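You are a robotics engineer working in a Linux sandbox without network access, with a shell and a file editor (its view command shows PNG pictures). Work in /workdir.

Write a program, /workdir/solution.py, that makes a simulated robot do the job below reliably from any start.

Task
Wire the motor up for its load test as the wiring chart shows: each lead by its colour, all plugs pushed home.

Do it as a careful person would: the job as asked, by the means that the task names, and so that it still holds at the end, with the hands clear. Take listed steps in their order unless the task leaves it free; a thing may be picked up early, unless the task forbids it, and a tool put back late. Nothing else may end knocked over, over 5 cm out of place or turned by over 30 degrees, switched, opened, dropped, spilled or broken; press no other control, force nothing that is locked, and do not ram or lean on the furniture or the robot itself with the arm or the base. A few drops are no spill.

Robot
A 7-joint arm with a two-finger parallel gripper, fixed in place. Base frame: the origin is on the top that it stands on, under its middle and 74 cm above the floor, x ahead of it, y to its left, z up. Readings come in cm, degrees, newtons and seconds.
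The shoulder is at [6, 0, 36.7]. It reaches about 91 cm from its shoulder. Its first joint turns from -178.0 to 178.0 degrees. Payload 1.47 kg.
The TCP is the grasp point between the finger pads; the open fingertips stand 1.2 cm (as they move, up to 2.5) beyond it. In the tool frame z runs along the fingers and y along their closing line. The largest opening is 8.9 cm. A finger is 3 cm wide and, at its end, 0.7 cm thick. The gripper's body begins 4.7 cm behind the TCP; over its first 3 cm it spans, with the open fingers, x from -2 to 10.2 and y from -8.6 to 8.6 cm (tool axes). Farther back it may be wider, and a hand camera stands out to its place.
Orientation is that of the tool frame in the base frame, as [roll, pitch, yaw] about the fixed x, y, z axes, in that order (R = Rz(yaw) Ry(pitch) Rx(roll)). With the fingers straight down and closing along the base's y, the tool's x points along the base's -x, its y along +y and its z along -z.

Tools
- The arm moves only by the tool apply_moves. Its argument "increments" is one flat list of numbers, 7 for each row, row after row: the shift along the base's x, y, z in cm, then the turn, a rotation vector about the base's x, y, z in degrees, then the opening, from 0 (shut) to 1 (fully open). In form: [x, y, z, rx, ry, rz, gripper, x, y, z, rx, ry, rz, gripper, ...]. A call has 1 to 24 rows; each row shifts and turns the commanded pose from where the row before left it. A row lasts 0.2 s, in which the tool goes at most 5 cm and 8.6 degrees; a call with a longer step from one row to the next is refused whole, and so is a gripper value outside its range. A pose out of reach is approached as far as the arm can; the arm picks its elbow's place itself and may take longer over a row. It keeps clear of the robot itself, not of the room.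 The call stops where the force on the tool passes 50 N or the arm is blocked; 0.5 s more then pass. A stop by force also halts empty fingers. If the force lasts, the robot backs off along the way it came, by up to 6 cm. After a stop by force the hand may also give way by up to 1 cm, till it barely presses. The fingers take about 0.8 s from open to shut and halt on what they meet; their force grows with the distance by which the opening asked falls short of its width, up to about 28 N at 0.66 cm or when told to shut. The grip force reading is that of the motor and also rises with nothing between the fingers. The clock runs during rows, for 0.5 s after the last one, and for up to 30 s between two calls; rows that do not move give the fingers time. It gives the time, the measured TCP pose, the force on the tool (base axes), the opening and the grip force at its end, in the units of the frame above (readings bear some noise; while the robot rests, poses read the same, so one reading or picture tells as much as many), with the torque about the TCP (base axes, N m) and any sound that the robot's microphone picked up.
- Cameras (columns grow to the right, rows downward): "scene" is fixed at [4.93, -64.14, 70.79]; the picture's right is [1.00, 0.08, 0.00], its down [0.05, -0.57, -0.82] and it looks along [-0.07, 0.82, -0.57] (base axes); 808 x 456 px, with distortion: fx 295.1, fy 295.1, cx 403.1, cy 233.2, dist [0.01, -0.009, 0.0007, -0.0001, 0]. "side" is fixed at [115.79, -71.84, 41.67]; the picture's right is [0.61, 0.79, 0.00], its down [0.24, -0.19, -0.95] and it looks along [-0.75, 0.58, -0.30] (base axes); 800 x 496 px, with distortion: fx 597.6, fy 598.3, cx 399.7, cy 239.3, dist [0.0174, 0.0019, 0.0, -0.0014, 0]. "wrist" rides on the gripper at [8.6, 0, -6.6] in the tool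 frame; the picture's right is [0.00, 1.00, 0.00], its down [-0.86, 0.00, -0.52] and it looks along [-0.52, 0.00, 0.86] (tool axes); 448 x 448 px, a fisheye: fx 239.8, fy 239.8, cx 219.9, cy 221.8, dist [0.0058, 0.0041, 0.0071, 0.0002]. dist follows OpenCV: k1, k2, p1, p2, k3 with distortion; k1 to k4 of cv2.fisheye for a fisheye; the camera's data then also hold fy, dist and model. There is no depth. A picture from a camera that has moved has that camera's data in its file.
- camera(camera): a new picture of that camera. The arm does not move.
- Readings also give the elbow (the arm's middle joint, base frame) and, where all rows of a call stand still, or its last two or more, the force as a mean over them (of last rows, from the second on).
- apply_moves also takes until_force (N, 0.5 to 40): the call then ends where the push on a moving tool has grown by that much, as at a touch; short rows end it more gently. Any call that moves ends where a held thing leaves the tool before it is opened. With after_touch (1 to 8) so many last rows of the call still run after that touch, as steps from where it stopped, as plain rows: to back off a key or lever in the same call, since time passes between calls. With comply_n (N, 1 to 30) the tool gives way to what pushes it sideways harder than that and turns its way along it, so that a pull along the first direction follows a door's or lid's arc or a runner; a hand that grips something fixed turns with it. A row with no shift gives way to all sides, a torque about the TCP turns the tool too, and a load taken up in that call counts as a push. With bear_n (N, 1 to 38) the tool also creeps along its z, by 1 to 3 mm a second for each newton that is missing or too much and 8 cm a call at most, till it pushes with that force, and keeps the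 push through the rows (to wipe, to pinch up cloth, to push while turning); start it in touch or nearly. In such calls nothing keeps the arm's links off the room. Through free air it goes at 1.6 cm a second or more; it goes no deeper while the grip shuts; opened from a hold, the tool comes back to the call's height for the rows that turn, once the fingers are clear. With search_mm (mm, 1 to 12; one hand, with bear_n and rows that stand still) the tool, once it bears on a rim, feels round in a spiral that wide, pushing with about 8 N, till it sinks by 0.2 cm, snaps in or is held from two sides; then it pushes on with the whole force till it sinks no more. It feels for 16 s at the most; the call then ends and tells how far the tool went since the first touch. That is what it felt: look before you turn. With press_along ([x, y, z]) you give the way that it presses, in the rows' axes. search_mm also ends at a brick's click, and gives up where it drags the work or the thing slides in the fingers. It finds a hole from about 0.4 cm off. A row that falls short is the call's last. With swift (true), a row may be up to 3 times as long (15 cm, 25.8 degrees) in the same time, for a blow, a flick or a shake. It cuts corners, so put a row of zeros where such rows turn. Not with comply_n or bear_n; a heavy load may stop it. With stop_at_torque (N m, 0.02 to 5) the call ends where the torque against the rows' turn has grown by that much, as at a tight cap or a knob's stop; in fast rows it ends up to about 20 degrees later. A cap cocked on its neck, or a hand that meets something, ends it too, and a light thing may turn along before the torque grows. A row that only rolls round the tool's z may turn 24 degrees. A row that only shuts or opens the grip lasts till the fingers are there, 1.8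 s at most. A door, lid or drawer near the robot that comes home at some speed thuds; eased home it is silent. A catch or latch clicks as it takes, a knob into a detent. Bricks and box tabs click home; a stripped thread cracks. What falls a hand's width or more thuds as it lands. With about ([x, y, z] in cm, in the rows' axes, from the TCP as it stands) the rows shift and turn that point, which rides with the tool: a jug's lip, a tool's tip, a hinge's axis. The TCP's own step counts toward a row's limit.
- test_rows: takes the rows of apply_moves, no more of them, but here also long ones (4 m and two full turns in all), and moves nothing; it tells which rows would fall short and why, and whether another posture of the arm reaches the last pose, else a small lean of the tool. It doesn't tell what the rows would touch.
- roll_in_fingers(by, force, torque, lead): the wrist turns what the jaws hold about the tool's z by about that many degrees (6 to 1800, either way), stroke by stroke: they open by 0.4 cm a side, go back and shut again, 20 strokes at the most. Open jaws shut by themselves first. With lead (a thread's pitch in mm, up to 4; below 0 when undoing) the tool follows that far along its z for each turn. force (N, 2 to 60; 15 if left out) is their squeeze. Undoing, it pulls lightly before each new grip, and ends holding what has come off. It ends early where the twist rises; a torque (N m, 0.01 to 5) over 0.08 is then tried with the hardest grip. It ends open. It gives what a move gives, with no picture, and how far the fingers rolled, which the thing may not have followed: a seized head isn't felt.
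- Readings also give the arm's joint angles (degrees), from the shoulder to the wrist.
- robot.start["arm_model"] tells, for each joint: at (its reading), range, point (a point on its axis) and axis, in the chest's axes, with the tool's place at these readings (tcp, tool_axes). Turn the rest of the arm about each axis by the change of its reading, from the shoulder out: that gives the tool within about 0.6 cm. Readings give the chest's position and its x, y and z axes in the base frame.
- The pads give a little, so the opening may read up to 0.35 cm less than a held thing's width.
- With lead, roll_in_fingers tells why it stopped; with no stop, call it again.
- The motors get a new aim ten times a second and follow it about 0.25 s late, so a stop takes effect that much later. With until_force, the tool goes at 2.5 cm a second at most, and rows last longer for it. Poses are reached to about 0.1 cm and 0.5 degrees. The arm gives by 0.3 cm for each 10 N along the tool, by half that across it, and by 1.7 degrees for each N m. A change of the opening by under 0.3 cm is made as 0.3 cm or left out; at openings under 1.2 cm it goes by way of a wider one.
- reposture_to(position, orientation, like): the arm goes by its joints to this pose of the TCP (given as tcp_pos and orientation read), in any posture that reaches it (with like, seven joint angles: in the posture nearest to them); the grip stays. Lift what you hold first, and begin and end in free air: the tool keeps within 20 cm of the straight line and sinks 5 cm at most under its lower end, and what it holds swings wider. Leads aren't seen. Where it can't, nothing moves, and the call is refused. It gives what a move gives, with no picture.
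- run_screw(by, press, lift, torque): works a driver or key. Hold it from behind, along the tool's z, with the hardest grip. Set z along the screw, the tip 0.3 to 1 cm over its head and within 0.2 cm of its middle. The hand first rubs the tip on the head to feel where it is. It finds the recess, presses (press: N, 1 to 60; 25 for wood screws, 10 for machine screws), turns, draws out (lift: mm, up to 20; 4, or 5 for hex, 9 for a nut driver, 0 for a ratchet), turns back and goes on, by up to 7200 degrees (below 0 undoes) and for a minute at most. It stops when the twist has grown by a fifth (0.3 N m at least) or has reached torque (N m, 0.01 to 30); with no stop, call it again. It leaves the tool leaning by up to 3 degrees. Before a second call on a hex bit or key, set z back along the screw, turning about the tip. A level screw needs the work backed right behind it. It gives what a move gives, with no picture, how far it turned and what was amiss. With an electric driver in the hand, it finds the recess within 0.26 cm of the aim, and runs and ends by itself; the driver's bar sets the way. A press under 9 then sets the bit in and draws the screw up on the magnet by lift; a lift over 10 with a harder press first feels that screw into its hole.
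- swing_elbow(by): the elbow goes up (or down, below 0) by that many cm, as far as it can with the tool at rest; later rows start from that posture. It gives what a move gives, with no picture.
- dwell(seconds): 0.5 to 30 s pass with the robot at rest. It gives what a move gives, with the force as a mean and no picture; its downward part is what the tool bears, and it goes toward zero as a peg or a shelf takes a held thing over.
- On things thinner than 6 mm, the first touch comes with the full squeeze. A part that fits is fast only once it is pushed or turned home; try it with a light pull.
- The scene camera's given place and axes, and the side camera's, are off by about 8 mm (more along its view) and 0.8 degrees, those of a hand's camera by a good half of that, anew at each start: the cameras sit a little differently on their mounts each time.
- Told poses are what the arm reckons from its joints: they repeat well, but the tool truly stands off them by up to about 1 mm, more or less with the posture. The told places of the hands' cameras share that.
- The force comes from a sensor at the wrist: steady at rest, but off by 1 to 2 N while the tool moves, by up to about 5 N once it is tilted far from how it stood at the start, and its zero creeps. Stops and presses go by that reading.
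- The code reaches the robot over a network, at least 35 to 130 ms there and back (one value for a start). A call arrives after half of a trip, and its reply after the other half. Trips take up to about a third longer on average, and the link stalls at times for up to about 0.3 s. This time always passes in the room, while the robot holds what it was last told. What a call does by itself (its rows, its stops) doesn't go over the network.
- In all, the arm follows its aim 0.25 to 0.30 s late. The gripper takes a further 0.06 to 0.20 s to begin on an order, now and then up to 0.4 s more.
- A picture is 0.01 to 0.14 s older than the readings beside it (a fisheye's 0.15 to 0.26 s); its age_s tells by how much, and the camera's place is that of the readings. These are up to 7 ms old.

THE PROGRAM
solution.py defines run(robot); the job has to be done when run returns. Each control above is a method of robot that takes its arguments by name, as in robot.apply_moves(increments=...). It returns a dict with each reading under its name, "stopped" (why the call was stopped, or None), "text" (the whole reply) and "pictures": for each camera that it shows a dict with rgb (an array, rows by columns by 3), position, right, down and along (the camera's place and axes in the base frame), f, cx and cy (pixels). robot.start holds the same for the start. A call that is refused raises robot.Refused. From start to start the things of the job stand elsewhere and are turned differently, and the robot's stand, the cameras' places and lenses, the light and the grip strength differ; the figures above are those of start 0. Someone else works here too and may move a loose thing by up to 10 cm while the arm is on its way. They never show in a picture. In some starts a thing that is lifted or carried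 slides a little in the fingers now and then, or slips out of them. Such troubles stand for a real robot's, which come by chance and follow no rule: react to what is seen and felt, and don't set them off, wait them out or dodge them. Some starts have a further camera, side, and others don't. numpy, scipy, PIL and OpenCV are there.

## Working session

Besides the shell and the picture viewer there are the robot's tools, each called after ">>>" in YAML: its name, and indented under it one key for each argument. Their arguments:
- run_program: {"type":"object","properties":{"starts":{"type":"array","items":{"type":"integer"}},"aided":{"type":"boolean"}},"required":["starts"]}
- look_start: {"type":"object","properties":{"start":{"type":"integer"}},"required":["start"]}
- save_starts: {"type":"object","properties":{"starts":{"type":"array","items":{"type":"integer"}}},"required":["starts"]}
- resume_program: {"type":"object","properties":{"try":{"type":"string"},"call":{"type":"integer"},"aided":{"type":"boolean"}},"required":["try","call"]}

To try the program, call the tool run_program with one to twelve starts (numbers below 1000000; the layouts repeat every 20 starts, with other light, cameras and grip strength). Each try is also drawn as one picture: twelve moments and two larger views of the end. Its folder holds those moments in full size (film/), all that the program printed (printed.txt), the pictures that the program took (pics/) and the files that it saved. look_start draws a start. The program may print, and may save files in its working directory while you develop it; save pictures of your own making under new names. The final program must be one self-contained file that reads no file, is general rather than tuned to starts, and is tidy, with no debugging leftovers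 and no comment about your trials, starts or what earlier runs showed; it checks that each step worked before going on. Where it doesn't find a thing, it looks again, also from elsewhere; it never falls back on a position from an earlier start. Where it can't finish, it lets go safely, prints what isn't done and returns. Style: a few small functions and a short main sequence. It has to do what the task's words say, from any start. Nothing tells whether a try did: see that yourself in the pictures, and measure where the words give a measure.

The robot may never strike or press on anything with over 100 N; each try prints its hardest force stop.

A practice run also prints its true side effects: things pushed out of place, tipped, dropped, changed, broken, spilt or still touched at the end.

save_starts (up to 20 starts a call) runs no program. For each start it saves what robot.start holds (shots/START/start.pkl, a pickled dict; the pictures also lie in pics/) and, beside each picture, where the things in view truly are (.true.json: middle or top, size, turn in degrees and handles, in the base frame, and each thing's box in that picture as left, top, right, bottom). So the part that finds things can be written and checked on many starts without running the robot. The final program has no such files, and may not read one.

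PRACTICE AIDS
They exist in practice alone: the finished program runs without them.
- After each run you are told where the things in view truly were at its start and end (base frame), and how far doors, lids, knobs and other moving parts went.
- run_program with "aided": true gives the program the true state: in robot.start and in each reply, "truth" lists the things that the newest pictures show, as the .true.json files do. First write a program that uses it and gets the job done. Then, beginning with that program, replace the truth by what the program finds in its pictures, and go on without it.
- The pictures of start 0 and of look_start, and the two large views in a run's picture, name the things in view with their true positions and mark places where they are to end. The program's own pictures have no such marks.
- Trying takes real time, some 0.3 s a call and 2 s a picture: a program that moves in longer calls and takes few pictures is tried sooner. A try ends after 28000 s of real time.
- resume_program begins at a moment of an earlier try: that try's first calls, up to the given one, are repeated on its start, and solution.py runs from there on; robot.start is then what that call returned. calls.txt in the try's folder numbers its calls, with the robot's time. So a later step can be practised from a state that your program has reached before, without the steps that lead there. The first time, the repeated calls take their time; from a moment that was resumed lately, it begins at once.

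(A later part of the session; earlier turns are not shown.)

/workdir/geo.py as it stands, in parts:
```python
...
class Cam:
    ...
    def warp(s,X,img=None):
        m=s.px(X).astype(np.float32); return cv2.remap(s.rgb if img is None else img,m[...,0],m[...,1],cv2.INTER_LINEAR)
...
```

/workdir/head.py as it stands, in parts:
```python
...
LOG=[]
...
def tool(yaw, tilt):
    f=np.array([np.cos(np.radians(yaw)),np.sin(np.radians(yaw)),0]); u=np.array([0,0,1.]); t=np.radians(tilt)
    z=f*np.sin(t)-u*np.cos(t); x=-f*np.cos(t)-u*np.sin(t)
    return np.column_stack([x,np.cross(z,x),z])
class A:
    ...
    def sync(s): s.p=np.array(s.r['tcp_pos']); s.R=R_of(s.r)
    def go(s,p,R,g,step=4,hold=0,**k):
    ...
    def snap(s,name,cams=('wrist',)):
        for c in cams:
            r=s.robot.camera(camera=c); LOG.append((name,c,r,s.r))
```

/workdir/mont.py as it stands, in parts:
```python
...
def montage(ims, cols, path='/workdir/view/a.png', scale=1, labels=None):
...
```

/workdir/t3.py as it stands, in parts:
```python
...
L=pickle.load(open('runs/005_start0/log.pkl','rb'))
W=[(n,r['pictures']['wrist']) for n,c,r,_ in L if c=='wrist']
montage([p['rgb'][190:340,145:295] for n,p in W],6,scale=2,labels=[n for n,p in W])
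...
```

View /workdir/view/a.png

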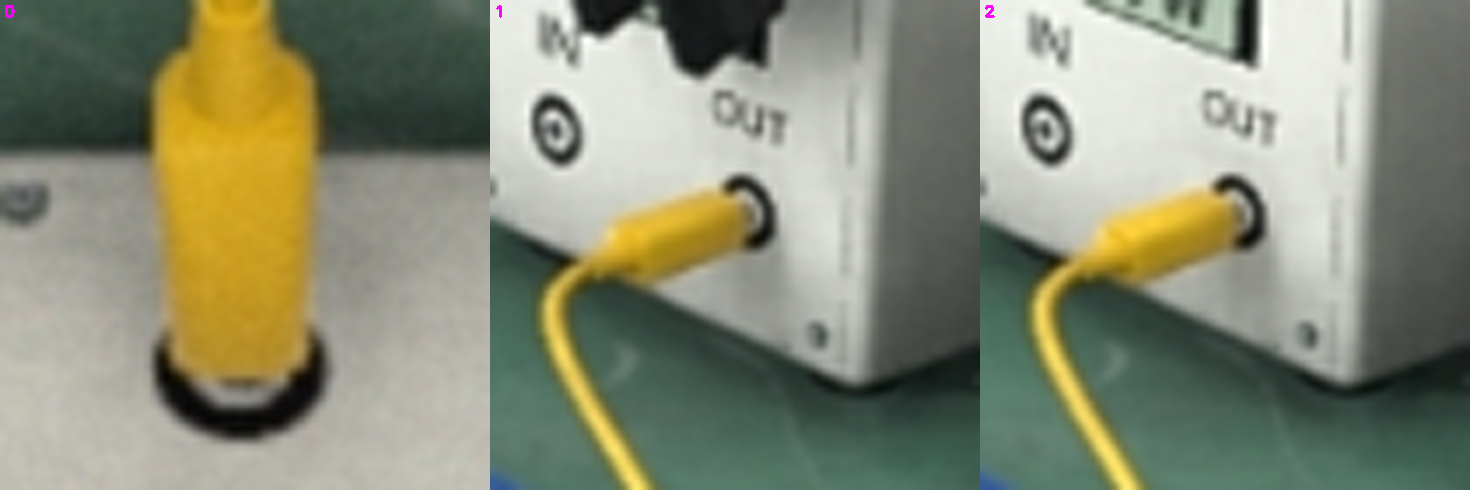

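```bash
cd /workdir; cat head.py > solution.py; cat >> solution.py <<'EOF'
def run(robot):
    a=A(robot)
    for k in range(8):
        r=a.go(a.p+[0,.25,0],a.R,0,step=.26,hold=2)
        if abs(r['contact_force'][1])>36: break
    a.snap('in',('wrist','side'))
    a.go(a.p+[0,-2.5,0],a.R,0,step=.5)
    r=a.r=robot.apply_moves(increments=[0,0,0,0,0,0,0]*10,bear_n=30,press_along=[0,1,0],search_mm=3); print(r['text'])
    a.sync()
    a.go(a.p,a.R,.25,hold=3); a.snap('open')
    a.go(a.p+[0,-1.5,5],a.R,.25); a.snap('off',('wrist','side'))
    pickle.dump(LOG,open('log.pkl','wb'))
EOF
```

```text
(no output)
```

>>> resume_program:
  try: "005_start0"
  call: 48

```text
start 0: the program ran to its end; ended at 84 s after 16 calls; force stops 0; side effects: none; picture: runs/006_start0/film.png
truly, at the start (base frame, cm): red test lead middle [33.2, -12.0, 0.3]; red test plug middle [18.9, -7.8, 0.7], turned 175.0 degrees; red test plug middle [47.5, -16.2, 0.7], turned 125.0 degrees; yellow test lead middle [70.2, -17.7, 0.6]; yellow test plug middle [58.9, -25.6, 0.7], turned 51.0 degrees; yellow test plug middle [84.6, -14.8, 0.7], turned 157.0 degrees; blue test lead middle [55.0, -15.1, 0.3]; blue test plug middle [26.2, -9.1, 0.7], turned 139.0 degrees; blue test plug middle [83.6, -20.8, 0.7], turned -159.0 degrees; green test lead middle [42.8, -20.8, 0.3]; green test plug middle [9.4, -26.7, 0.7], turned -155.0 degrees; green test plug middle [76.2, -14.8, 0.7], turned 14.0 degrees
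truly, at the end (base frame, cm): red test lead middle [33.2, -12.0, 0.3]; red test plug middle [18.9, -7.8, 0.7], turned 175.0 degrees; red test plug middle [47.5, -16.2, 0.7], turned 125.0 degrees; yellow test lead middle [62.9, -15.8, 1.7]; yellow test plug middle [53.2, -7.8, 4.2], turned -101.0 degrees; yellow test plug middle [77.5, -17.3, 0.7], turned -115.0 degrees; blue test lead middle [54.9, -15.7, 0.3]; blue test plug middle [26.2, -9.1, 0.7], turned -171.0 degrees; blue test plug middle [83.6, -20.8, 0.7], turned -114.0 degrees; green test lead middle [42.7, -21.1, 0.3]; green test plug middle [9.4, -26.7, 0.7], turned -132.0 degrees; green test plug middle [75.6, -15.5, 0.7], turned 20.0 degrees
[ 53.16 -10.14   6.64] [53.15, -10.37, 6.65] [179.9, 22.4, -91.0] F [-3.1, -21.7, -5.7] [-0.56, 0.02, 0.13] 1.32 ['elbow: [24.61, -9.99, 57.7]']
[53.16 -9.89  6.64] [53.14, -10.36, 6.65] [179.9, 22.4, -91.1] F [-3.7, -24.0, -4.2] [-0.5, 0.05, 0.17] 1.32 ['elbow: [24.61, -9.99, 57.7]']
[53.16 -9.64  6.64] [53.13, -10.34, 6.67] [180.0, 22.2, -91.3] F [-3.6, -27.2, -4.7] [-0.54, 0.05, 0.16] 1.32 ['elbow: [24.6, -9.9, 57.79]']
[53.16 -9.39  6.64] [53.13, -10.32, 6.65] [179.9, 22.1, -91.4] F [-4.9, -29.6, -4.6] [-0.56, 0.09, 0.21] 1.32 ['elbow: [24.61, -9.8, 57.81]']
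[53.16 -9.14  6.64] [53.12, -10.3, 6.66] [180.0, 22.0, -91.5] F [-4.8, -32.0, -5.1] [-0.56, 0.08, 0.2] 1.32 ['elbow: [24.61, -9.8, 57.81]']
[53.16 -8.89  6.64] [53.11, -10.26, 6.67] [-179.9, 21.7, -91.6] F [-4.0, -35.4, -5.9] [-0.63, 0.1, 0.2] 1.32 ['elbow: [24.6, -9.71, 57.9]']
[53.16 -8.64  6.64] [53.09, -10.18, 6.68] [-179.9, 21.5, -91.8] F [-3.6, -37.3, -6.7] [-0.73, 0.08, 0.17] 1.32 ['elbow: [24.5, -9.59, 57.9]']
[ 53.16 -11.14   6.64] [53.2, -10.23, 6.55] [179.9, 23.4, -90.4] F [-1.3, -8.3, -3.5] [-0.32, 0.03, 0.08] 1.32 []
time_s: 80.6
tcp_pos: [53.13, -9.7, 6.49]
orientation: [-179.5, 24.0, -90.9]
contact_force: [-0.2, -1.9, -0.7]
mean force: [-1.27, -10.33, -0.98]
ft_torque: [-0.04, 0.0, 0.08]
finger_gap: 1.32
finger_force: 27.9
joint angles: [-31.5, 35.5, 12.8, 117.6, 25.2, 38.2, 49.0]
elbow: [24.7, -10.1, 57.61]
joints allow a turn about the tool's z of: [140.0, -280.0]
the tool went since the first touch: [-0.07, 0.53, -0.07]
chest position: [0.01, -0.0, 36.68]
chest axes: [[1.0, 0.0003, 0.0], [-0.0003, 1.0, 0.0], [0.0, 0.0, 1.0]]
heard: snap
stopped in row 10: it sank and bears again, or is held from two sides; the commanded pose is now the measured one
[53.13 -9.7   6.49] [53.12, -9.71, 6.49] [-179.5, 24.0, -90.9] F [0.1, 0.2, -0.1] [0.0, -0.02, 0.01] 2.21 ['elbow: [24.7, -10.1, 57.61]']
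[ 53.13 -11.2   11.49] [53.08, -11.2, 11.45] [-179.5, 24.0, -91.0] F [0.0, 0.2, -0.3] [0.0, -0.02, 0.01] 2.21 []
```

```bash
cd /workdir
cat head.py > solution.py; cat >> solution.py <<'EOF'
def run(robot):
    a=A(robot); R=tool(90,24)
    for dx,dz,dyaw,mode in [(0,0,0,0),(0,0,0,1),(.2,0,0,0),(0,.2,0,0),(0,-.2,0,0),(.3,.25,0,0),(0,0,3,0),(0.1,0.1,0,1),(0,.5,0,0)]:
        print('---',dx,dz,dyaw,mode)
        R=tool(90+dyaw,24)
        a.go([53.2+dx+4.3*np.sin(np.radians(dyaw)),-11.6,6.55+dz],R,0,step=.5,hold=2)
        for k in range(3):
            t=a.r['time_s']
            if mode==0: r=a.r=robot.apply_moves(increments=[0,0,0,0,0,0,0]*10,bear_n=25,press_along=[0,1,0],search_mm=4)
            else: r=a.r=robot.apply_moves(increments=[0,0,0,0,0,0,0]*20,bear_n=20,press_along=[0,1,0],comply_n=1)
            print(round(r['time_s']-t,1),r['tcp_pos'],r['orientation'],r['contact_force'],r.get('the tool went since the first touch'),r.get('heard'),(r['stopped'] or '')[:90])
            if r.get('heard'): break
        a.sync(); a.snap('in')
        a.go(a.p+[0,-3.5,0],a.R,0,step=.3); a.snap('out')
    pickle.dump(LOG,open('log.pkl','wb'))
EOF
```

```text
(no output)
```

>>> resume_program:
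  try: "005_start0"
  call: 33

```text
start 0: the program ran to its end; ended at 347 s after 59 calls; force stops 0; side effects: lt yellow lead a is still touched; picture: runs/007_start0/film.png
truly, at the start (base frame, cm): red test lead middle [33.2, -12.0, 0.3]; red test plug middle [18.9, -7.8, 0.7], turned 175.0 degrees; red test plug middle [47.5, -16.2, 0.7], turned 125.0 degrees; yellow test lead middle [70.2, -17.7, 0.6]; yellow test plug middle [58.9, -25.6, 0.7], turned 51.0 degrees; yellow test plug middle [84.6, -14.8, 0.7], turned 157.0 degrees; blue test lead middle [55.0, -15.1, 0.3]; blue test plug middle [26.2, -9.1, 0.7], turned 139.0 degrees; blue test plug middle [83.6, -20.8, 0.7], turned -159.0 degrees; green test lead middle [42.8, -20.8, 0.3]; green test plug middle [9.4, -26.7, 0.7], turned -155.0 degrees; green test plug middle [76.2, -14.8, 0.7], turned 14.0 degrees
truly, at the end (base frame, cm): red test lead middle [33.2, -12.0, 0.3]; red test plug middle [18.9, -7.8, 0.7], turned 175.0 degrees; red test plug middle [47.5, -16.2, 0.7], turned 125.0 degrees; yellow test lead middle [61.5, -17.4, 1.4]; yellow test plug middle [51.2, -12.0, 4.2], turned 80.0 degrees; yellow test plug middle [76.4, -17.3, 0.7], turned -117.0 degrees; blue test lead middle [54.9, -15.9, 0.3]; blue test plug middle [26.2, -9.1, 0.7], turned 151.0 degrees; blue test plug middle [83.7, -20.8, 0.7], turned -105.0 degrees; green test lead middle [42.8, -21.0, 0.3]; green test plug middle [9.4, -26.7, 0.7], turned -146.0 degrees; green test plug middle [76.0, -15.1, 0.7], turned 16.0 degrees
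 [-0.06, 0.01, 0.01] 1.32 ['elbow: [25.51, -9.21, 57.21]']
7.6 [53.19, -9.35, 6.41] [-179.5, 19.1, -89.7] [-0.2, -1.9, 0.1] [-0.15, 1.8, 0.03] snap stopped in row 10: it sank and bears again, or is held from two sides; the commanded pose 
[ 53.19 -12.85   6.41] [53.22, -12.82, 6.41] [-179.5, 19.2, -89.8] F [0.3, 0.4, -0.1] [-0.04, 0.04, 0.02] 1.32 ['heard: pop']
--- 0.3 0.25 0 0
[ 53.5 -11.6   6.8] [53.49, -11.58, 6.81] [180.0, 24.3, -90.0] F [0.2, 0.2, 0.0] [0.0, 0.02, 0.02] 1.32 ['elbow: [25.5, -9.1, 57.3]']
17.7 [53.88, -10.98, 6.81] [-174.5, 23.4, -88.5] [-0.5, -8.0, -1.5] [0.41, 0.01, -0.04] None 
16.8 [53.91, -10.99, 6.77] [-175.9, 23.7, -88.8] [-1.9, -8.0, 1.2] [0.03, -0.01, -0.05] None 
16.9 [54.03, -10.97, 6.65] [-175.9, 23.3, -88.8] [-1.9, -7.9, 0.4] [0.11, 0.01, -0.06] None 
[ 54.03 -14.47   6.65] [54.11, -13.78, 6.59] [-175.4, 24.2, -88.2] F [0.0, 0.1, 0.1] [0.0, 0.02, 0.01] 1.32 []
--- 0 0 3 0
[ 53.43 -11.6    6.55] [53.52, -11.13, 6.55] [-179.6, 24.4, -86.8] F [0.1, -3.8, 0.9] [0.01, 0.01, 0.03] 1.32 ['elbow: [25.91, -8.69, 57.0]']
13.4 [52.89, -10.98, 7.21] [-179.4, 24.0, -86.9] [-0.5, -8.8, -3.5] [-0.63, 0.15, 0.68] None 
16.9 [52.95, -10.97, 7.19] [-179.6, 24.1, -86.8] [-2.0, -7.7, -0.4] [0.06, 0.0, -0.03] None 
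16.9 [53.11, -10.98, 7.22] [-179.4, 24.2, -86.5] [-1.9, -7.1, 0.9] [0.16, 0.0, 0.02] None 
[ 53.11 -14.48   7.22] [53.19, -13.84, 7.15] [-178.9, 24.7, -86.3] F [0.3, 0.3, -0.4] [-0.01, 0.03, 0.04] 1.32 []
--- 0.1 0.1 0 1
[ 53.3  -11.6    6.65] [53.38, -11.0, 6.64] [-179.5, 24.2, -89.9] F [0.3, -1.5, 0.6] [0.03, -0.01, 0.01] 1.32 ['elbow: [25.79, -8.21, 57.41]']
4.7 [53.41, -10.7, 7.15] [179.9, 16.4, -90.3] [1.5, -18.8, 1.3] None None 
4.6 [53.39, -10.65, 7.21] [179.7, 15.8, -90.5] [1.8, -20.2, -0.9] None None 
4.6 [53.43, -10.65, 7.25] [179.3, 15.8, -90.2] [0.2, -20.2, 0.0] None None 
[ 53.43 -14.15   7.25] [53.36, -12.57, 6.99] [179.1, 17.6, -88.9] F [0.6, 0.5, -0.4] [-0.04, 0.08, 0.04] 1.32 []
--- 0 0.5 0 0
[ 53.2  -11.6    7.05] [53.11, -11.0, 6.79] [179.8, 24.9, -89.5] F [0.6, -11.7, -3.2] [-0.31, 0.03, 0.04] 1.32 ['elbow: [25.82, -8.21, 57.39]']
16.8 [53.16, -11.02, 6.75] [179.7, 25.6, -88.8] [-2.0, -8.2, 0.7] [0.05, -0.02, -0.05] None 
9.5 [52.4, -11.0, 6.25] [-178.2, 25.0, -88.3] [0.3, -8.8, -2.0] [-0.75, 0.02, -0.5] None 
10.8 [51.4, -10.99, 6.08] [-178.3, 25.1, -88.6] [2.9, -7.3, -2.4] [-1.02, 0.0, -0.16] None 
[ 51.4  -14.49   6.08] [51.18, -13.8, 6.08] [-178.3, 25.7, -87.9] F [0.7, 0.5, -0.5] [-0.01, 0.06, 0.07] 1.32 []
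```

```bash
cd /workdir; cat runs/007_start0/printed.txt | sed "s/\['elbow[^]]*\]'//; s/stopped in row//" | cut -c1-200
```

```text
--- 0 0 0 0
[ 53.2  -11.6    6.55] [53.22, -11.6, 6.5] [-179.9, 23.6, -89.9] F [0.4, 0.0, -0.1] [-0.01, 0.0, 0.04] 1.32 ]
8.0 [53.25, -10.32, 6.66] [-179.4, 21.1, -88.8] [0.3, -1.7, -0.9] [0.05, 0.51, 0.08] None  10: it sank and bears again, or is held from two sides; the commanded pose 
7.0 [53.27, -10.22, 6.69] [178.5, 19.2, -90.5] [0.8, -1.8, -1.7] [0.03, 0.09, 0.02] None  10: it sank and bears again, or is held from two sides; the commanded pose 
7.2 [53.32, -10.09, 6.69] [176.1, 16.5, -91.7] [0.3, -2.5, -2.1] [0.07, 0.13, -0.01] None  10: it sank and bears again, or is held from two sides; the commanded pose 
[ 53.32 -13.59   6.69] [53.31, -13.59, 6.72] [176.1, 16.1, -91.8] F [-0.2, 0.5, 0.0] [-0.06, -0.03, 0.01] 1.32 []
--- 0 0 0 1
[ 53.2  -11.6    6.55] [53.19, -11.58, 6.57] [-179.9, 23.7, -90.3] F [0.0, 0.0, -0.1] [0.03, -0.03, 0.02] 1.32 ]
4.7 [53.26, -10.94, 7.29] [179.5, 15.0, -90.6] [-0.1, -19.3, 1.6] None None 
4.6 [53.24, -10.87, 7.4] [179.3, 13.4, -91.2] [0.3, -19.1, 1.0] None None 
4.6 [53.23, -10.85, 7.44] [179.6, 12.8, -91.1] [-0.5, -20.5, 2.1] None None 
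[ 53.23 -14.35   7.44] [53.13, -12.58, 7.09] [179.1, 14.4, -90.1] F [0.1, 0.1, -0.1] [-0.01, -0.01, 0.01] 1.32 []
--- 0.2 0 0 0
[ 53.4  -11.6    6.55] [53.27, -10.42, 6.14] [-179.9, 25.0, -89.0] F [-1.0, -6.5, -1.5] [-0.34, 0.02, 0.08] 1.32 ]
7.4 [53.24, -9.45, 6.34] [178.4, 21.8, -91.1] [0.0, -0.4, 0.1] [-0.04, 0.96, 0.19] snap  10: it sank and bears again, or is held from two sides; the commanded pose 
[ 53.24 -12.95   6.34] [53.18, -12.96, 6.33] [178.4, 21.8, -91.2] F [0.3, 0.5, -0.1] [-0.06, 0.04, 0.04] 1.32 ['heard: pop']
--- 0 0.2 0 0
[ 53.2  -11.6    6.75] [53.21, -11.59, 6.68] [179.7, 24.1, -90.3] F [0.0, 0.3, 0.0] [-0.03, -0.01, 0.02] 1.32 ]
17.7 [53.25, -11.0, 7.27] [-174.5, 23.3, -88.4] [0.9, -7.4, 1.0] [0.04, 0.03, 0.42] None 
16.8 [53.31, -10.98, 7.19] [-175.9, 23.5, -88.6] [-2.5, -8.0, 0.7] [0.08, -0.01, -0.06] None 
16.8 [53.31, -10.97, 7.16] [-176.0, 23.4, -88.9] [-2.3, -8.4, -0.9] [-0.01, 0.0, -0.03] None 
[ 53.31 -14.47   7.16] [53.41, -13.8, 7.16] [-175.5, 24.1, -88.4] F [0.3, 0.3, -0.1] [-0.01, 0.05, 0.03] 1.32 []
--- 0 -0.2 0 0
[ 53.2  -11.6    6.35] [53.35, -11.16, 6.37] [-179.8, 24.2, -89.8] F [0.5, -2.8, 0.3] [-0.06, 0.01, 0.01] 1.32 ]
7.6 [53.19, -9.35, 6.41] [-179.5, 19.1, -89.7] [-0.2, -1.9, 0.1] [-0.15, 1.8, 0.03] snap  10: it sank and bears again, or is held from two sides; the commanded pose 
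[ 53.19 -12.85   6.41] [53.22, -12.82, 6.41] [-179.5, 19.2, -89.8] F [0.3, 0.4, -0.1] [-0.04, 0.04, 0.02] 1.32 ['heard: pop']
--- 0.3 0.25 0 0
[ 53.5 -11.6   6.8] [53.49, -11.58, 6.81] [180.0, 24.3, -90.0] F [0.2, 0.2, 0.0] [0.0, 0.02, 0.02] 1.32 ]
17.7 [53.88, -10.98, 6.81] [-174.5, 23.4, -88.5] [-0.5, -8.0, -1.5] [0.41, 0.01, -0.04] None 
16.8 [53.91, -10.99, 6.77] [-175.9, 23.7, -88.8] [-1.9, -8.0, 1.2] [0.03, -0.01, -0.05] None 
16.9 [54.03, -10.97, 6.65] [-175.9, 23.3, -88.8] [-1.9, -7.9, 0.4] [0.11, 0.01, -0.06] None 
[ 54.03 -14.47   6.65] [54.11, -13.78, 6.59] [-175.4, 24.2, -88.2] F [0.0, 0.1, 0.1] [0.0, 0.02, 0.01] 1.32 []
--- 0 0 3 0
[ 53.43 -11.6    6.55] [53.52, -11.13, 6.55] [-179.6, 24.4, -86.8] F [0.1, -3.8, 0.9] [0.01, 0.01, 0.03] 1.32 ]
13.4 [52.89, -10.98, 7.21] [-179.4, 24.0, -86.9] [-0.5, -8.8, -3.5] [-0.63, 0.15, 0.68] None 
16.9 [52.95, -10.97, 7.19] [-179.6, 24.1, -86.8] [-2.0, -7.7, -0.4] [0.06, 0.0, -0.03] None 
16.9 [53.11, -10.98, 7.22] [-179.4, 24.2, -86.5] [-1.9, -7.1, 0.9] [0.16, 0.0, 0.02] None 
[ 53.11 -14.48   7.22] [53.19, -13.84, 7.15] [-178.9, 24.7, -86.3] F [0.3, 0.3, -0.4] [-0.01, 0.03, 0.04] 1.32 []
--- 0.1 0.1 0 1
[ 53.3  -11.6    6.65] [53.38, -11.0, 6.64] [-179.5, 24.2, -89.9] F [0.3, -1.5, 0.6] [0.03, -0.01, 0.01] 1.32 ]
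4.7 [53.41, -10.7, 7.15] [179.9, 16.4, -90.3] [1.5, -18.8, 1.3] None None 
4.6 [53.39, -10.65, 7.21] [179.7, 15.8, -90.5] [1.8, -20.2, -0.9] None None 
4.6 [53.43, -10.65, 7.25] [179.3, 15.8, -90.2] [0.2, -20.2, 0.0] None None 
[ 53.43 -14.15   7.25] [53.36, -12.57, 6.99] [179.1, 17.6, -88.9] F [0.6, 0.5, -0.4] [-0.04, 0.08, 0.04] 1.32 []
--- 0 0.5 0 0
[ 53.2  -11.6    7.05] [53.11, -11.0, 6.79] [179.8, 24.9, -89.5] F [0.6, -11.7, -3.2] [-0.31, 0.03, 0.04] 1.32 ]
16.8 [53.16, -11.02, 6.75] [179.7, 25.6, -88.8] [-2.0, -8.2, 0.7] [0.05, -0.02, -0.05] None 
9.5 [52.4, -11.0, 6.25] [-178.2, 25.0, -88.3] [0.3, -8.8, -2.0] [-0.75, 0.02, -0.5] None 
10.8 [51.4, -10.99, 6.08] [-178.3, 25.1, -88.6] [2.9, -7.3, -2.4] [-1.02, 0.0, -0.16] None 
[ 51.4  -14.49   6.08] [51.18, -13.8, 6.08] [-178.3, 25.7, -87.9] F [0.7, 0.5, -0.5] [-0.01, 0.06, 0.07] 1.32 []
```

```bash
cd /workdir
cat head.py > solution.py; cat >> solution.py <<'EOF'
def run(robot):
    a=A(robot); hole=np.array([53.2,-7.0,4.2]); ax=np.array([0,1.,0])
    import io,contextlib
    def quiet(*x,**k):
        with contextlib.redirect_stdout(io.StringIO()): return a.go(*x,**k)
    for dx,dz,dyaw in [(0,0,0),(.1,.1,0),(-.1,-.1,2)]:
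        print('---',dx,dz,dyaw)
        R=tool(90+dyaw,24)
        r=quiet([53.2+dx+4.3*np.sin(np.radians(dyaw)),-11.6,6.57+dz],R,0,step=.5,hold=3)
        F0=np.array(r['mean force']); M0=np.array(r['ft_torque'])
        F=np.zeros(3); M=np.zeros(3)
        for k in range(16):
            lat=F-ax*(F@ax)
            Q=Rot.from_rotvec(np.clip(M*8,-1.5,1.5),degrees=True).as_matrix()
            p=hole+Q@(np.array(a.r['tcp_pos'])-hole)+(a.p-a.r['tcp_pos'])+.3*ax+.05*lat
            r=quiet(p,Q@a.R,0,step=.5,hold=2)
            F=np.array(r['mean force'])-F0; M=np.array(r['ft_torque'])-M0-np.cross(hole+.4*ax-r['tcp_pos'],F)/100
            print(a.p.round(2),r['tcp_pos'],r['orientation'],F.round(1),M.round(2),r.get('heard'))
            if r.get('heard') or F[1]<-28: break
        a.snap('in')
        a.go([a.p[0],-13,a.p[2]],a.R,0,step=.3); a.snap('out')
    pickle.dump(LOG,open('log.pkl','wb'))
EOF
```

```text
(no output)
```

>>> resume_program:
  try: "005_start0"
  call: 33

```text
start 0: the program ran to its end; ended at 102 s after 42 calls; force stops 0; side effects: lt yellow lead a is still touched; picture: runs/008_start0/film.png
truly, at the start (base frame, cm): red test lead middle [33.2, -12.0, 0.3]; red test plug middle [18.9, -7.8, 0.7], turned 175.0 degrees; red test plug middle [47.5, -16.2, 0.7], turned 125.0 degrees; yellow test lead middle [70.2, -17.7, 0.6]; yellow test plug middle [58.9, -25.6, 0.7], turned 51.0 degrees; yellow test plug middle [84.6, -14.8, 0.7], turned 157.0 degrees; blue test lead middle [55.0, -15.1, 0.3]; blue test plug middle [26.2, -9.1, 0.7], turned 139.0 degrees; blue test plug middle [83.6, -20.8, 0.7], turned -159.0 degrees; green test lead middle [42.8, -20.8, 0.3]; green test plug middle [9.4, -26.7, 0.7],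 turned -155.0 degrees; green test plug middle [76.2, -14.8, 0.7], turned 14.0 degrees
truly, at the end (base frame, cm): red test lead middle [33.2, -12.0, 0.3]; red test plug middle [18.9, -7.8, 0.7], turned 175.0 degrees; red test plug middle [47.5, -16.2, 0.7], turned 125.0 degrees; yellow test lead middle [62.8, -17.3, 1.5]; yellow test plug middle [53.1, -10.8, 4.2], turned 21.0 degrees; yellow test plug middle [77.6, -17.5, 0.7], turned -98.0 degrees; blue test lead middle [54.9, -15.8, 0.3]; blue test plug middle [26.2, -9.1, 0.7], turned 157.0 degrees; blue test plug middle [83.6, -20.8, 0.7], turned -111.0 degrees; green test lead middle [42.8, -21.1, 0.3]; green test plug middle [9.4, -26.7, 0.7], turned -142.0 degrees; green test plug middle [75.7, -15.5, 0.7], turned 20.0 degrees
 [0.0, 0.3, 0.3] [-0.06, 0.0, 0.03] 1.32 ['heard: pop']
--- 0.1 0.1 0
[ 53.3  -11.3    6.67] [53.36, -11.37, 6.69] [-179.8, 23.8, -90.1] [ 0.2 -0.7  0.4] [-0.04 -0.01 -0.01] None
[ 53.3  -10.98   6.72] [53.34, -11.36, 6.71] [-179.8, 23.5, -90.3] [ 0.2 -3.8 -0. ] [-0.03 -0.01 -0.02] None
[ 53.3  -10.67   6.74] [53.32, -11.33, 6.73] [-179.6, 22.9, -90.6] [ 0.2 -6.8 -0. ] [-0.03 -0.02 -0.03] None
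[ 53.28 -10.36   6.75] [53.32, -11.29, 6.8] [-179.5, 22.1, -90.6] [ -0.5 -10.   -0.5] [ 0.01 -0.03 -0.04] None
[ 53.23 -10.07   6.72] [53.24, -11.29, 6.82] [-178.9, 22.0, -91.2] [ -1.  -13.6  -0.4] [ 0.07 -0.02 -0.03] None
[53.15 -9.79  6.66] [53.21, -11.29, 6.81] [-178.8, 22.2, -91.6] [ -1.7 -16.7   0.8] [ 0.04  0.02 -0.02] None
[53.06 -9.5   6.68] [53.15, -11.3, 6.82] [-178.9, 22.1, -92.1] [ -0.  -20.   -0.9] [ 0.04 -0.02 -0.02] None
[53.04 -9.22  6.61] [53.11, -11.3, 6.82] [-178.4, 22.2, -92.4] [ -0.6 -23.3  -0.7] [ 0.01 -0.01 -0.06] None
[52.97 -8.92  6.57] [53.1, -11.29, 6.83] [-178.4, 21.9, -92.5] [ -0.8 -26.2  -1.2] [ 0.03 -0.02 -0.06] None
[52.89 -8.63  6.49] [53.02, -11.28, 6.82] [-178.0, 21.9, -93.3] [ -1.1 -29.6  -0.3] [ 0.06  0.01 -0.05] None
[ 52.89 -13.     6.49] [52.93, -13.06, 6.43] [-178.7, 24.4, -91.6] F [0.1, 0.3, -0.3] [-0.01, -0.01, 0.02] 1.32 []
--- -0.1 -0.1 2
[ 53.25 -11.3    6.47] [53.25, -11.31, 6.41] [-179.9, 24.1, -88.1] [ 0.  -0.6  0.2] [ 0.03 -0.02  0.  ] None
[ 53.24 -11.01   6.46] [53.33, -11.08, 6.53] [-179.8, 24.1, -88.1] [ 0.6 -2.   1.8] [ 0.03 -0.04 -0.  ] None
[ 53.26 -10.72   6.53] [53.29, -10.91, 6.54] [-179.2, 24.0, -88.0] [ 0.7 -4.3  0.4] [ 0.1  -0.03 -0.  ] None
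[ 53.29 -10.45   6.5 ] [53.3, -10.85, 6.48] [-178.9, 25.0, -87.7] [-0.9 -6.   0.6] [ 0.01 -0.07 -0.04] None
[ 53.2  -10.16   6.52] [53.25, -10.46, 6.42] [-178.2, 25.0, -87.9] [ 1.  -4.9 -0.1] [ 0.05 -0.07 -0.03] None
[53.21 -9.87  6.49] [53.19, -10.41, 6.44] [-177.7, 25.1, -88.0] [-0.7 -7.5  0.4] [ 0.06 -0.04 -0.01] None
[53.16 -9.59  6.48] [53.17, -10.36, 6.42] [-177.2, 25.4, -87.8] [ -0.1 -10.1  -1. ] [ 0.05 -0.02 -0.01] None
[53.14 -9.31  6.41] [53.13, -10.3, 6.42] [-177.2, 25.5, -88.4] [ -0.3 -12.6  -1. ] [ 0.04 -0.06 -0.02] None
[53.1  -9.02  6.34] [53.1, -10.24, 6.42] [-176.6, 25.5, -88.4] [ -1.1 -15.3   0.6] [ 0.04 -0.01  0.  ] None
[53.04 -8.73  6.36] [53.1, -9.84, 6.37] [-176.6, 25.9, -88.2] [  0.  -13.6  -0.3] [-0.   -0.07 -0.04] snap
[ 53.04 -13.     6.36] [53.0, -12.92, 6.37] [-176.6, 27.1, -87.6] F [0.1, 0.5, -0.2] [-0.04, 0.02, 0.03] 1.32 ['heard: pop']
```

```bash
cd /workdir; head -22 runs/008_start0/printed.txt | cut -c1-200
```

```text
--- 0 0 0
[ 53.2  -11.3    6.57] [53.22, -11.3, 6.55] [-179.9, 24.1, -89.9] [-0.3  0.1 -0.2] [ 0.02 -0.04 -0.03] None
[ 53.16 -11.01   6.55] [53.15, -11.05, 6.51] [-179.4, 24.1, -90.2] [-0.6 -1.3 -0.2] [0.05 0.02 0.  ] None
[ 53.13 -10.72   6.51] [53.15, -10.93, 6.56] [-179.3, 23.9, -90.3] [-0.5 -3.7 -0.5] [ 0.06  0.02 -0.01] None
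[ 53.11 -10.44   6.46] [53.14, -10.84, 6.52] [-179.9, 24.4, -90.8] [-0.5 -5.6 -0.4] [ 0.    0.03 -0.01] None
[ 53.09 -10.14   6.44] [53.12, -10.44, 6.48] [-179.8, 24.6, -90.7] [-0.2 -4.5  0.2] [ 0.05  0.02 -0.  ] None
[53.08 -9.86  6.42] [53.13, -10.4, 6.48] [-179.8, 24.5, -90.5] [-0.5 -7.2  0.1] [ 0.02 -0.   -0.  ] None
[53.06 -9.57  6.41] [53.12, -10.34, 6.46] [-179.7, 24.8, -90.9] [-0.8 -9.4 -0.6] [ 0.05 -0.03 -0.01] None
[53.   -9.28  6.36] [53.1, -10.29, 6.47] [-179.5, 24.8, -91.0] [ -0.4 -12.2  -1.1] [ 0.05 -0.    0.02] None
[52.99 -9.    6.28] [53.08, -10.24, 6.45] [-179.4, 25.1, -91.1] [ -1.1 -14.4   0. ] [0.04 0.02 0.03] None
[52.95 -8.71  6.26] [53.12, -9.84, 6.4] [-179.7, 25.5, -90.8] [  0.3 -13.4  -0.1] [ 0.04 -0.    0.05] snap
[ 52.95 -13.     6.26] [52.98, -13.05, 6.23] [179.9, 26.6, -90.4] F [0.0, 0.3, 0.3] [-0.06, 0.0, 0.03] 1.32 ['heard: pop']
--- 0.1 0.1 0
[ 53.3  -11.3    6.67] [53.36, -11.37, 6.69] [-179.8, 23.8, -90.1] [ 0.2 -0.7  0.4] [-0.04 -0.01 -0.01] None
[ 53.3  -10.98   6.72] [53.34, -11.36, 6.71] [-179.8, 23.5, -90.3] [ 0.2 -3.8 -0. ] [-0.03 -0.01 -0.02] None
[ 53.3  -10.67   6.74] [53.32, -11.33, 6.73] [-179.6, 22.9, -90.6] [ 0.2 -6.8 -0. ] [-0.03 -0.02 -0.03] None
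[ 53.28 -10.36   6.75] [53.32, -11.29, 6.8] [-179.5, 22.1, -90.6] [ -0.5 -10.   -0.5] [ 0.01 -0.03 -0.04] None
[ 53.23 -10.07   6.72] [53.24, -11.29, 6.82] [-178.9, 22.0, -91.2] [ -1.  -13.6  -0.4] [ 0.07 -0.02 -0.03] None
[53.15 -9.79  6.66] [53.21, -11.29, 6.81] [-178.8, 22.2, -91.6] [ -1.7 -16.7   0.8] [ 0.04  0.02 -0.02] None
[53.06 -9.5   6.68] [53.15, -11.3, 6.82] [-178.9, 22.1, -92.1] [ -0.  -20.   -0.9] [ 0.04 -0.02 -0.02] None
[53.04 -9.22  6.61] [53.11, -11.3, 6.82] [-178.4, 22.2, -92.4] [ -0.6 -23.3  -0.7] [ 0.01 -0.01 -0.06] None
[52.97 -8.92  6.57] [53.1, -11.29, 6.83] [-178.4, 21.9, -92.5] [ -0.8 -26.2  -1.2] [ 0.03 -0.02 -0.06] None
```

```bash
cd /workdir
python3 - <<'EOF'
from geo import *; from mont import *
ims=[]
for s,c,z in ((1,'scene',10),(4,'scene',10),(15,'scene',10),(15,'scene',0)):
    p=pickle.load(open(f'shots/{s}/start.pkl','rb'))['pictures'][c]
    x,y=np.meshgrid(np.arange(-22,22,.1),np.arange(22,-22,-.1))
    im=Cam(p).warp(np.stack([x,y,0*x+z],-1))
    for k in range(-20,21,5):
        u=(k+22)*10; v=(22-k)*10
        cv2.line(im,(u,0),(u,440),(255,0,0),1); cv2.line(im,(0,v),(440,v),(255,0,0),1); cv2.putText(im,str(k),(u,435),0,.4,(255,255,0),1); cv2.putText(im,str(k),(0,v),0,.4,(255,255,0),1)
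    ims.append(im)
montage(ims,4)
EOF
```

```text
(no output)
```

View /workdir/view/a.png

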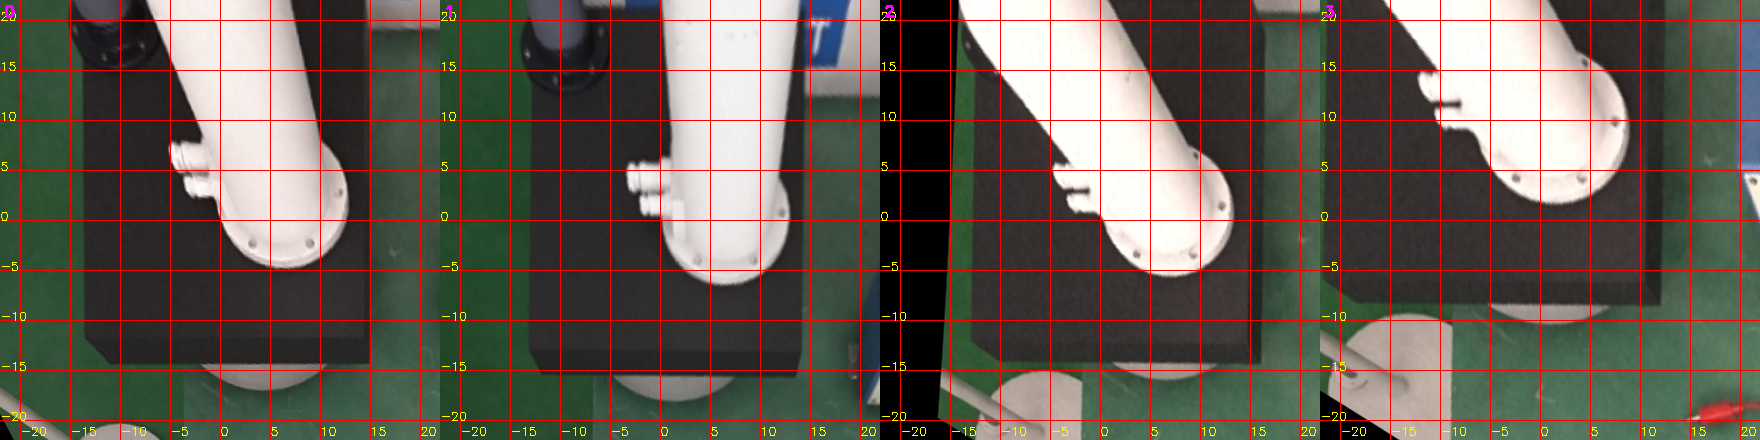

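```bash
cd /workdir
cat head.py > solution.py; cat >> solution.py <<'EOF'
def run(robot):
    import io,contextlib
    with contextlib.redirect_stdout(io.StringIO()):
        a=A(robot)
        a.go([*a.p[:2],48],a.R,1)
        e=Rot.from_matrix(tool(75,10)).as_euler('xyz',degrees=True)
        a.r=robot.reposture_to(position=[38,-27,46],orientation=[float(v) for v in e],like=[-40,0,0,110,0,70,65]); a.sync()
        q=a.r['joint angles'],a.r['stopped']
        a.go([38,-27,40],tool(75,10),1); a.snap('A')
        a.go([52,-20,40],tool(90,10),1); a.snap('B')
        a.go([25,-32,40],tool(45,10),1); a.snap('C')
    print(q)
    pickle.dump(LOG,open('log.pkl','wb'))
EOF
```

```text
(no output)
```

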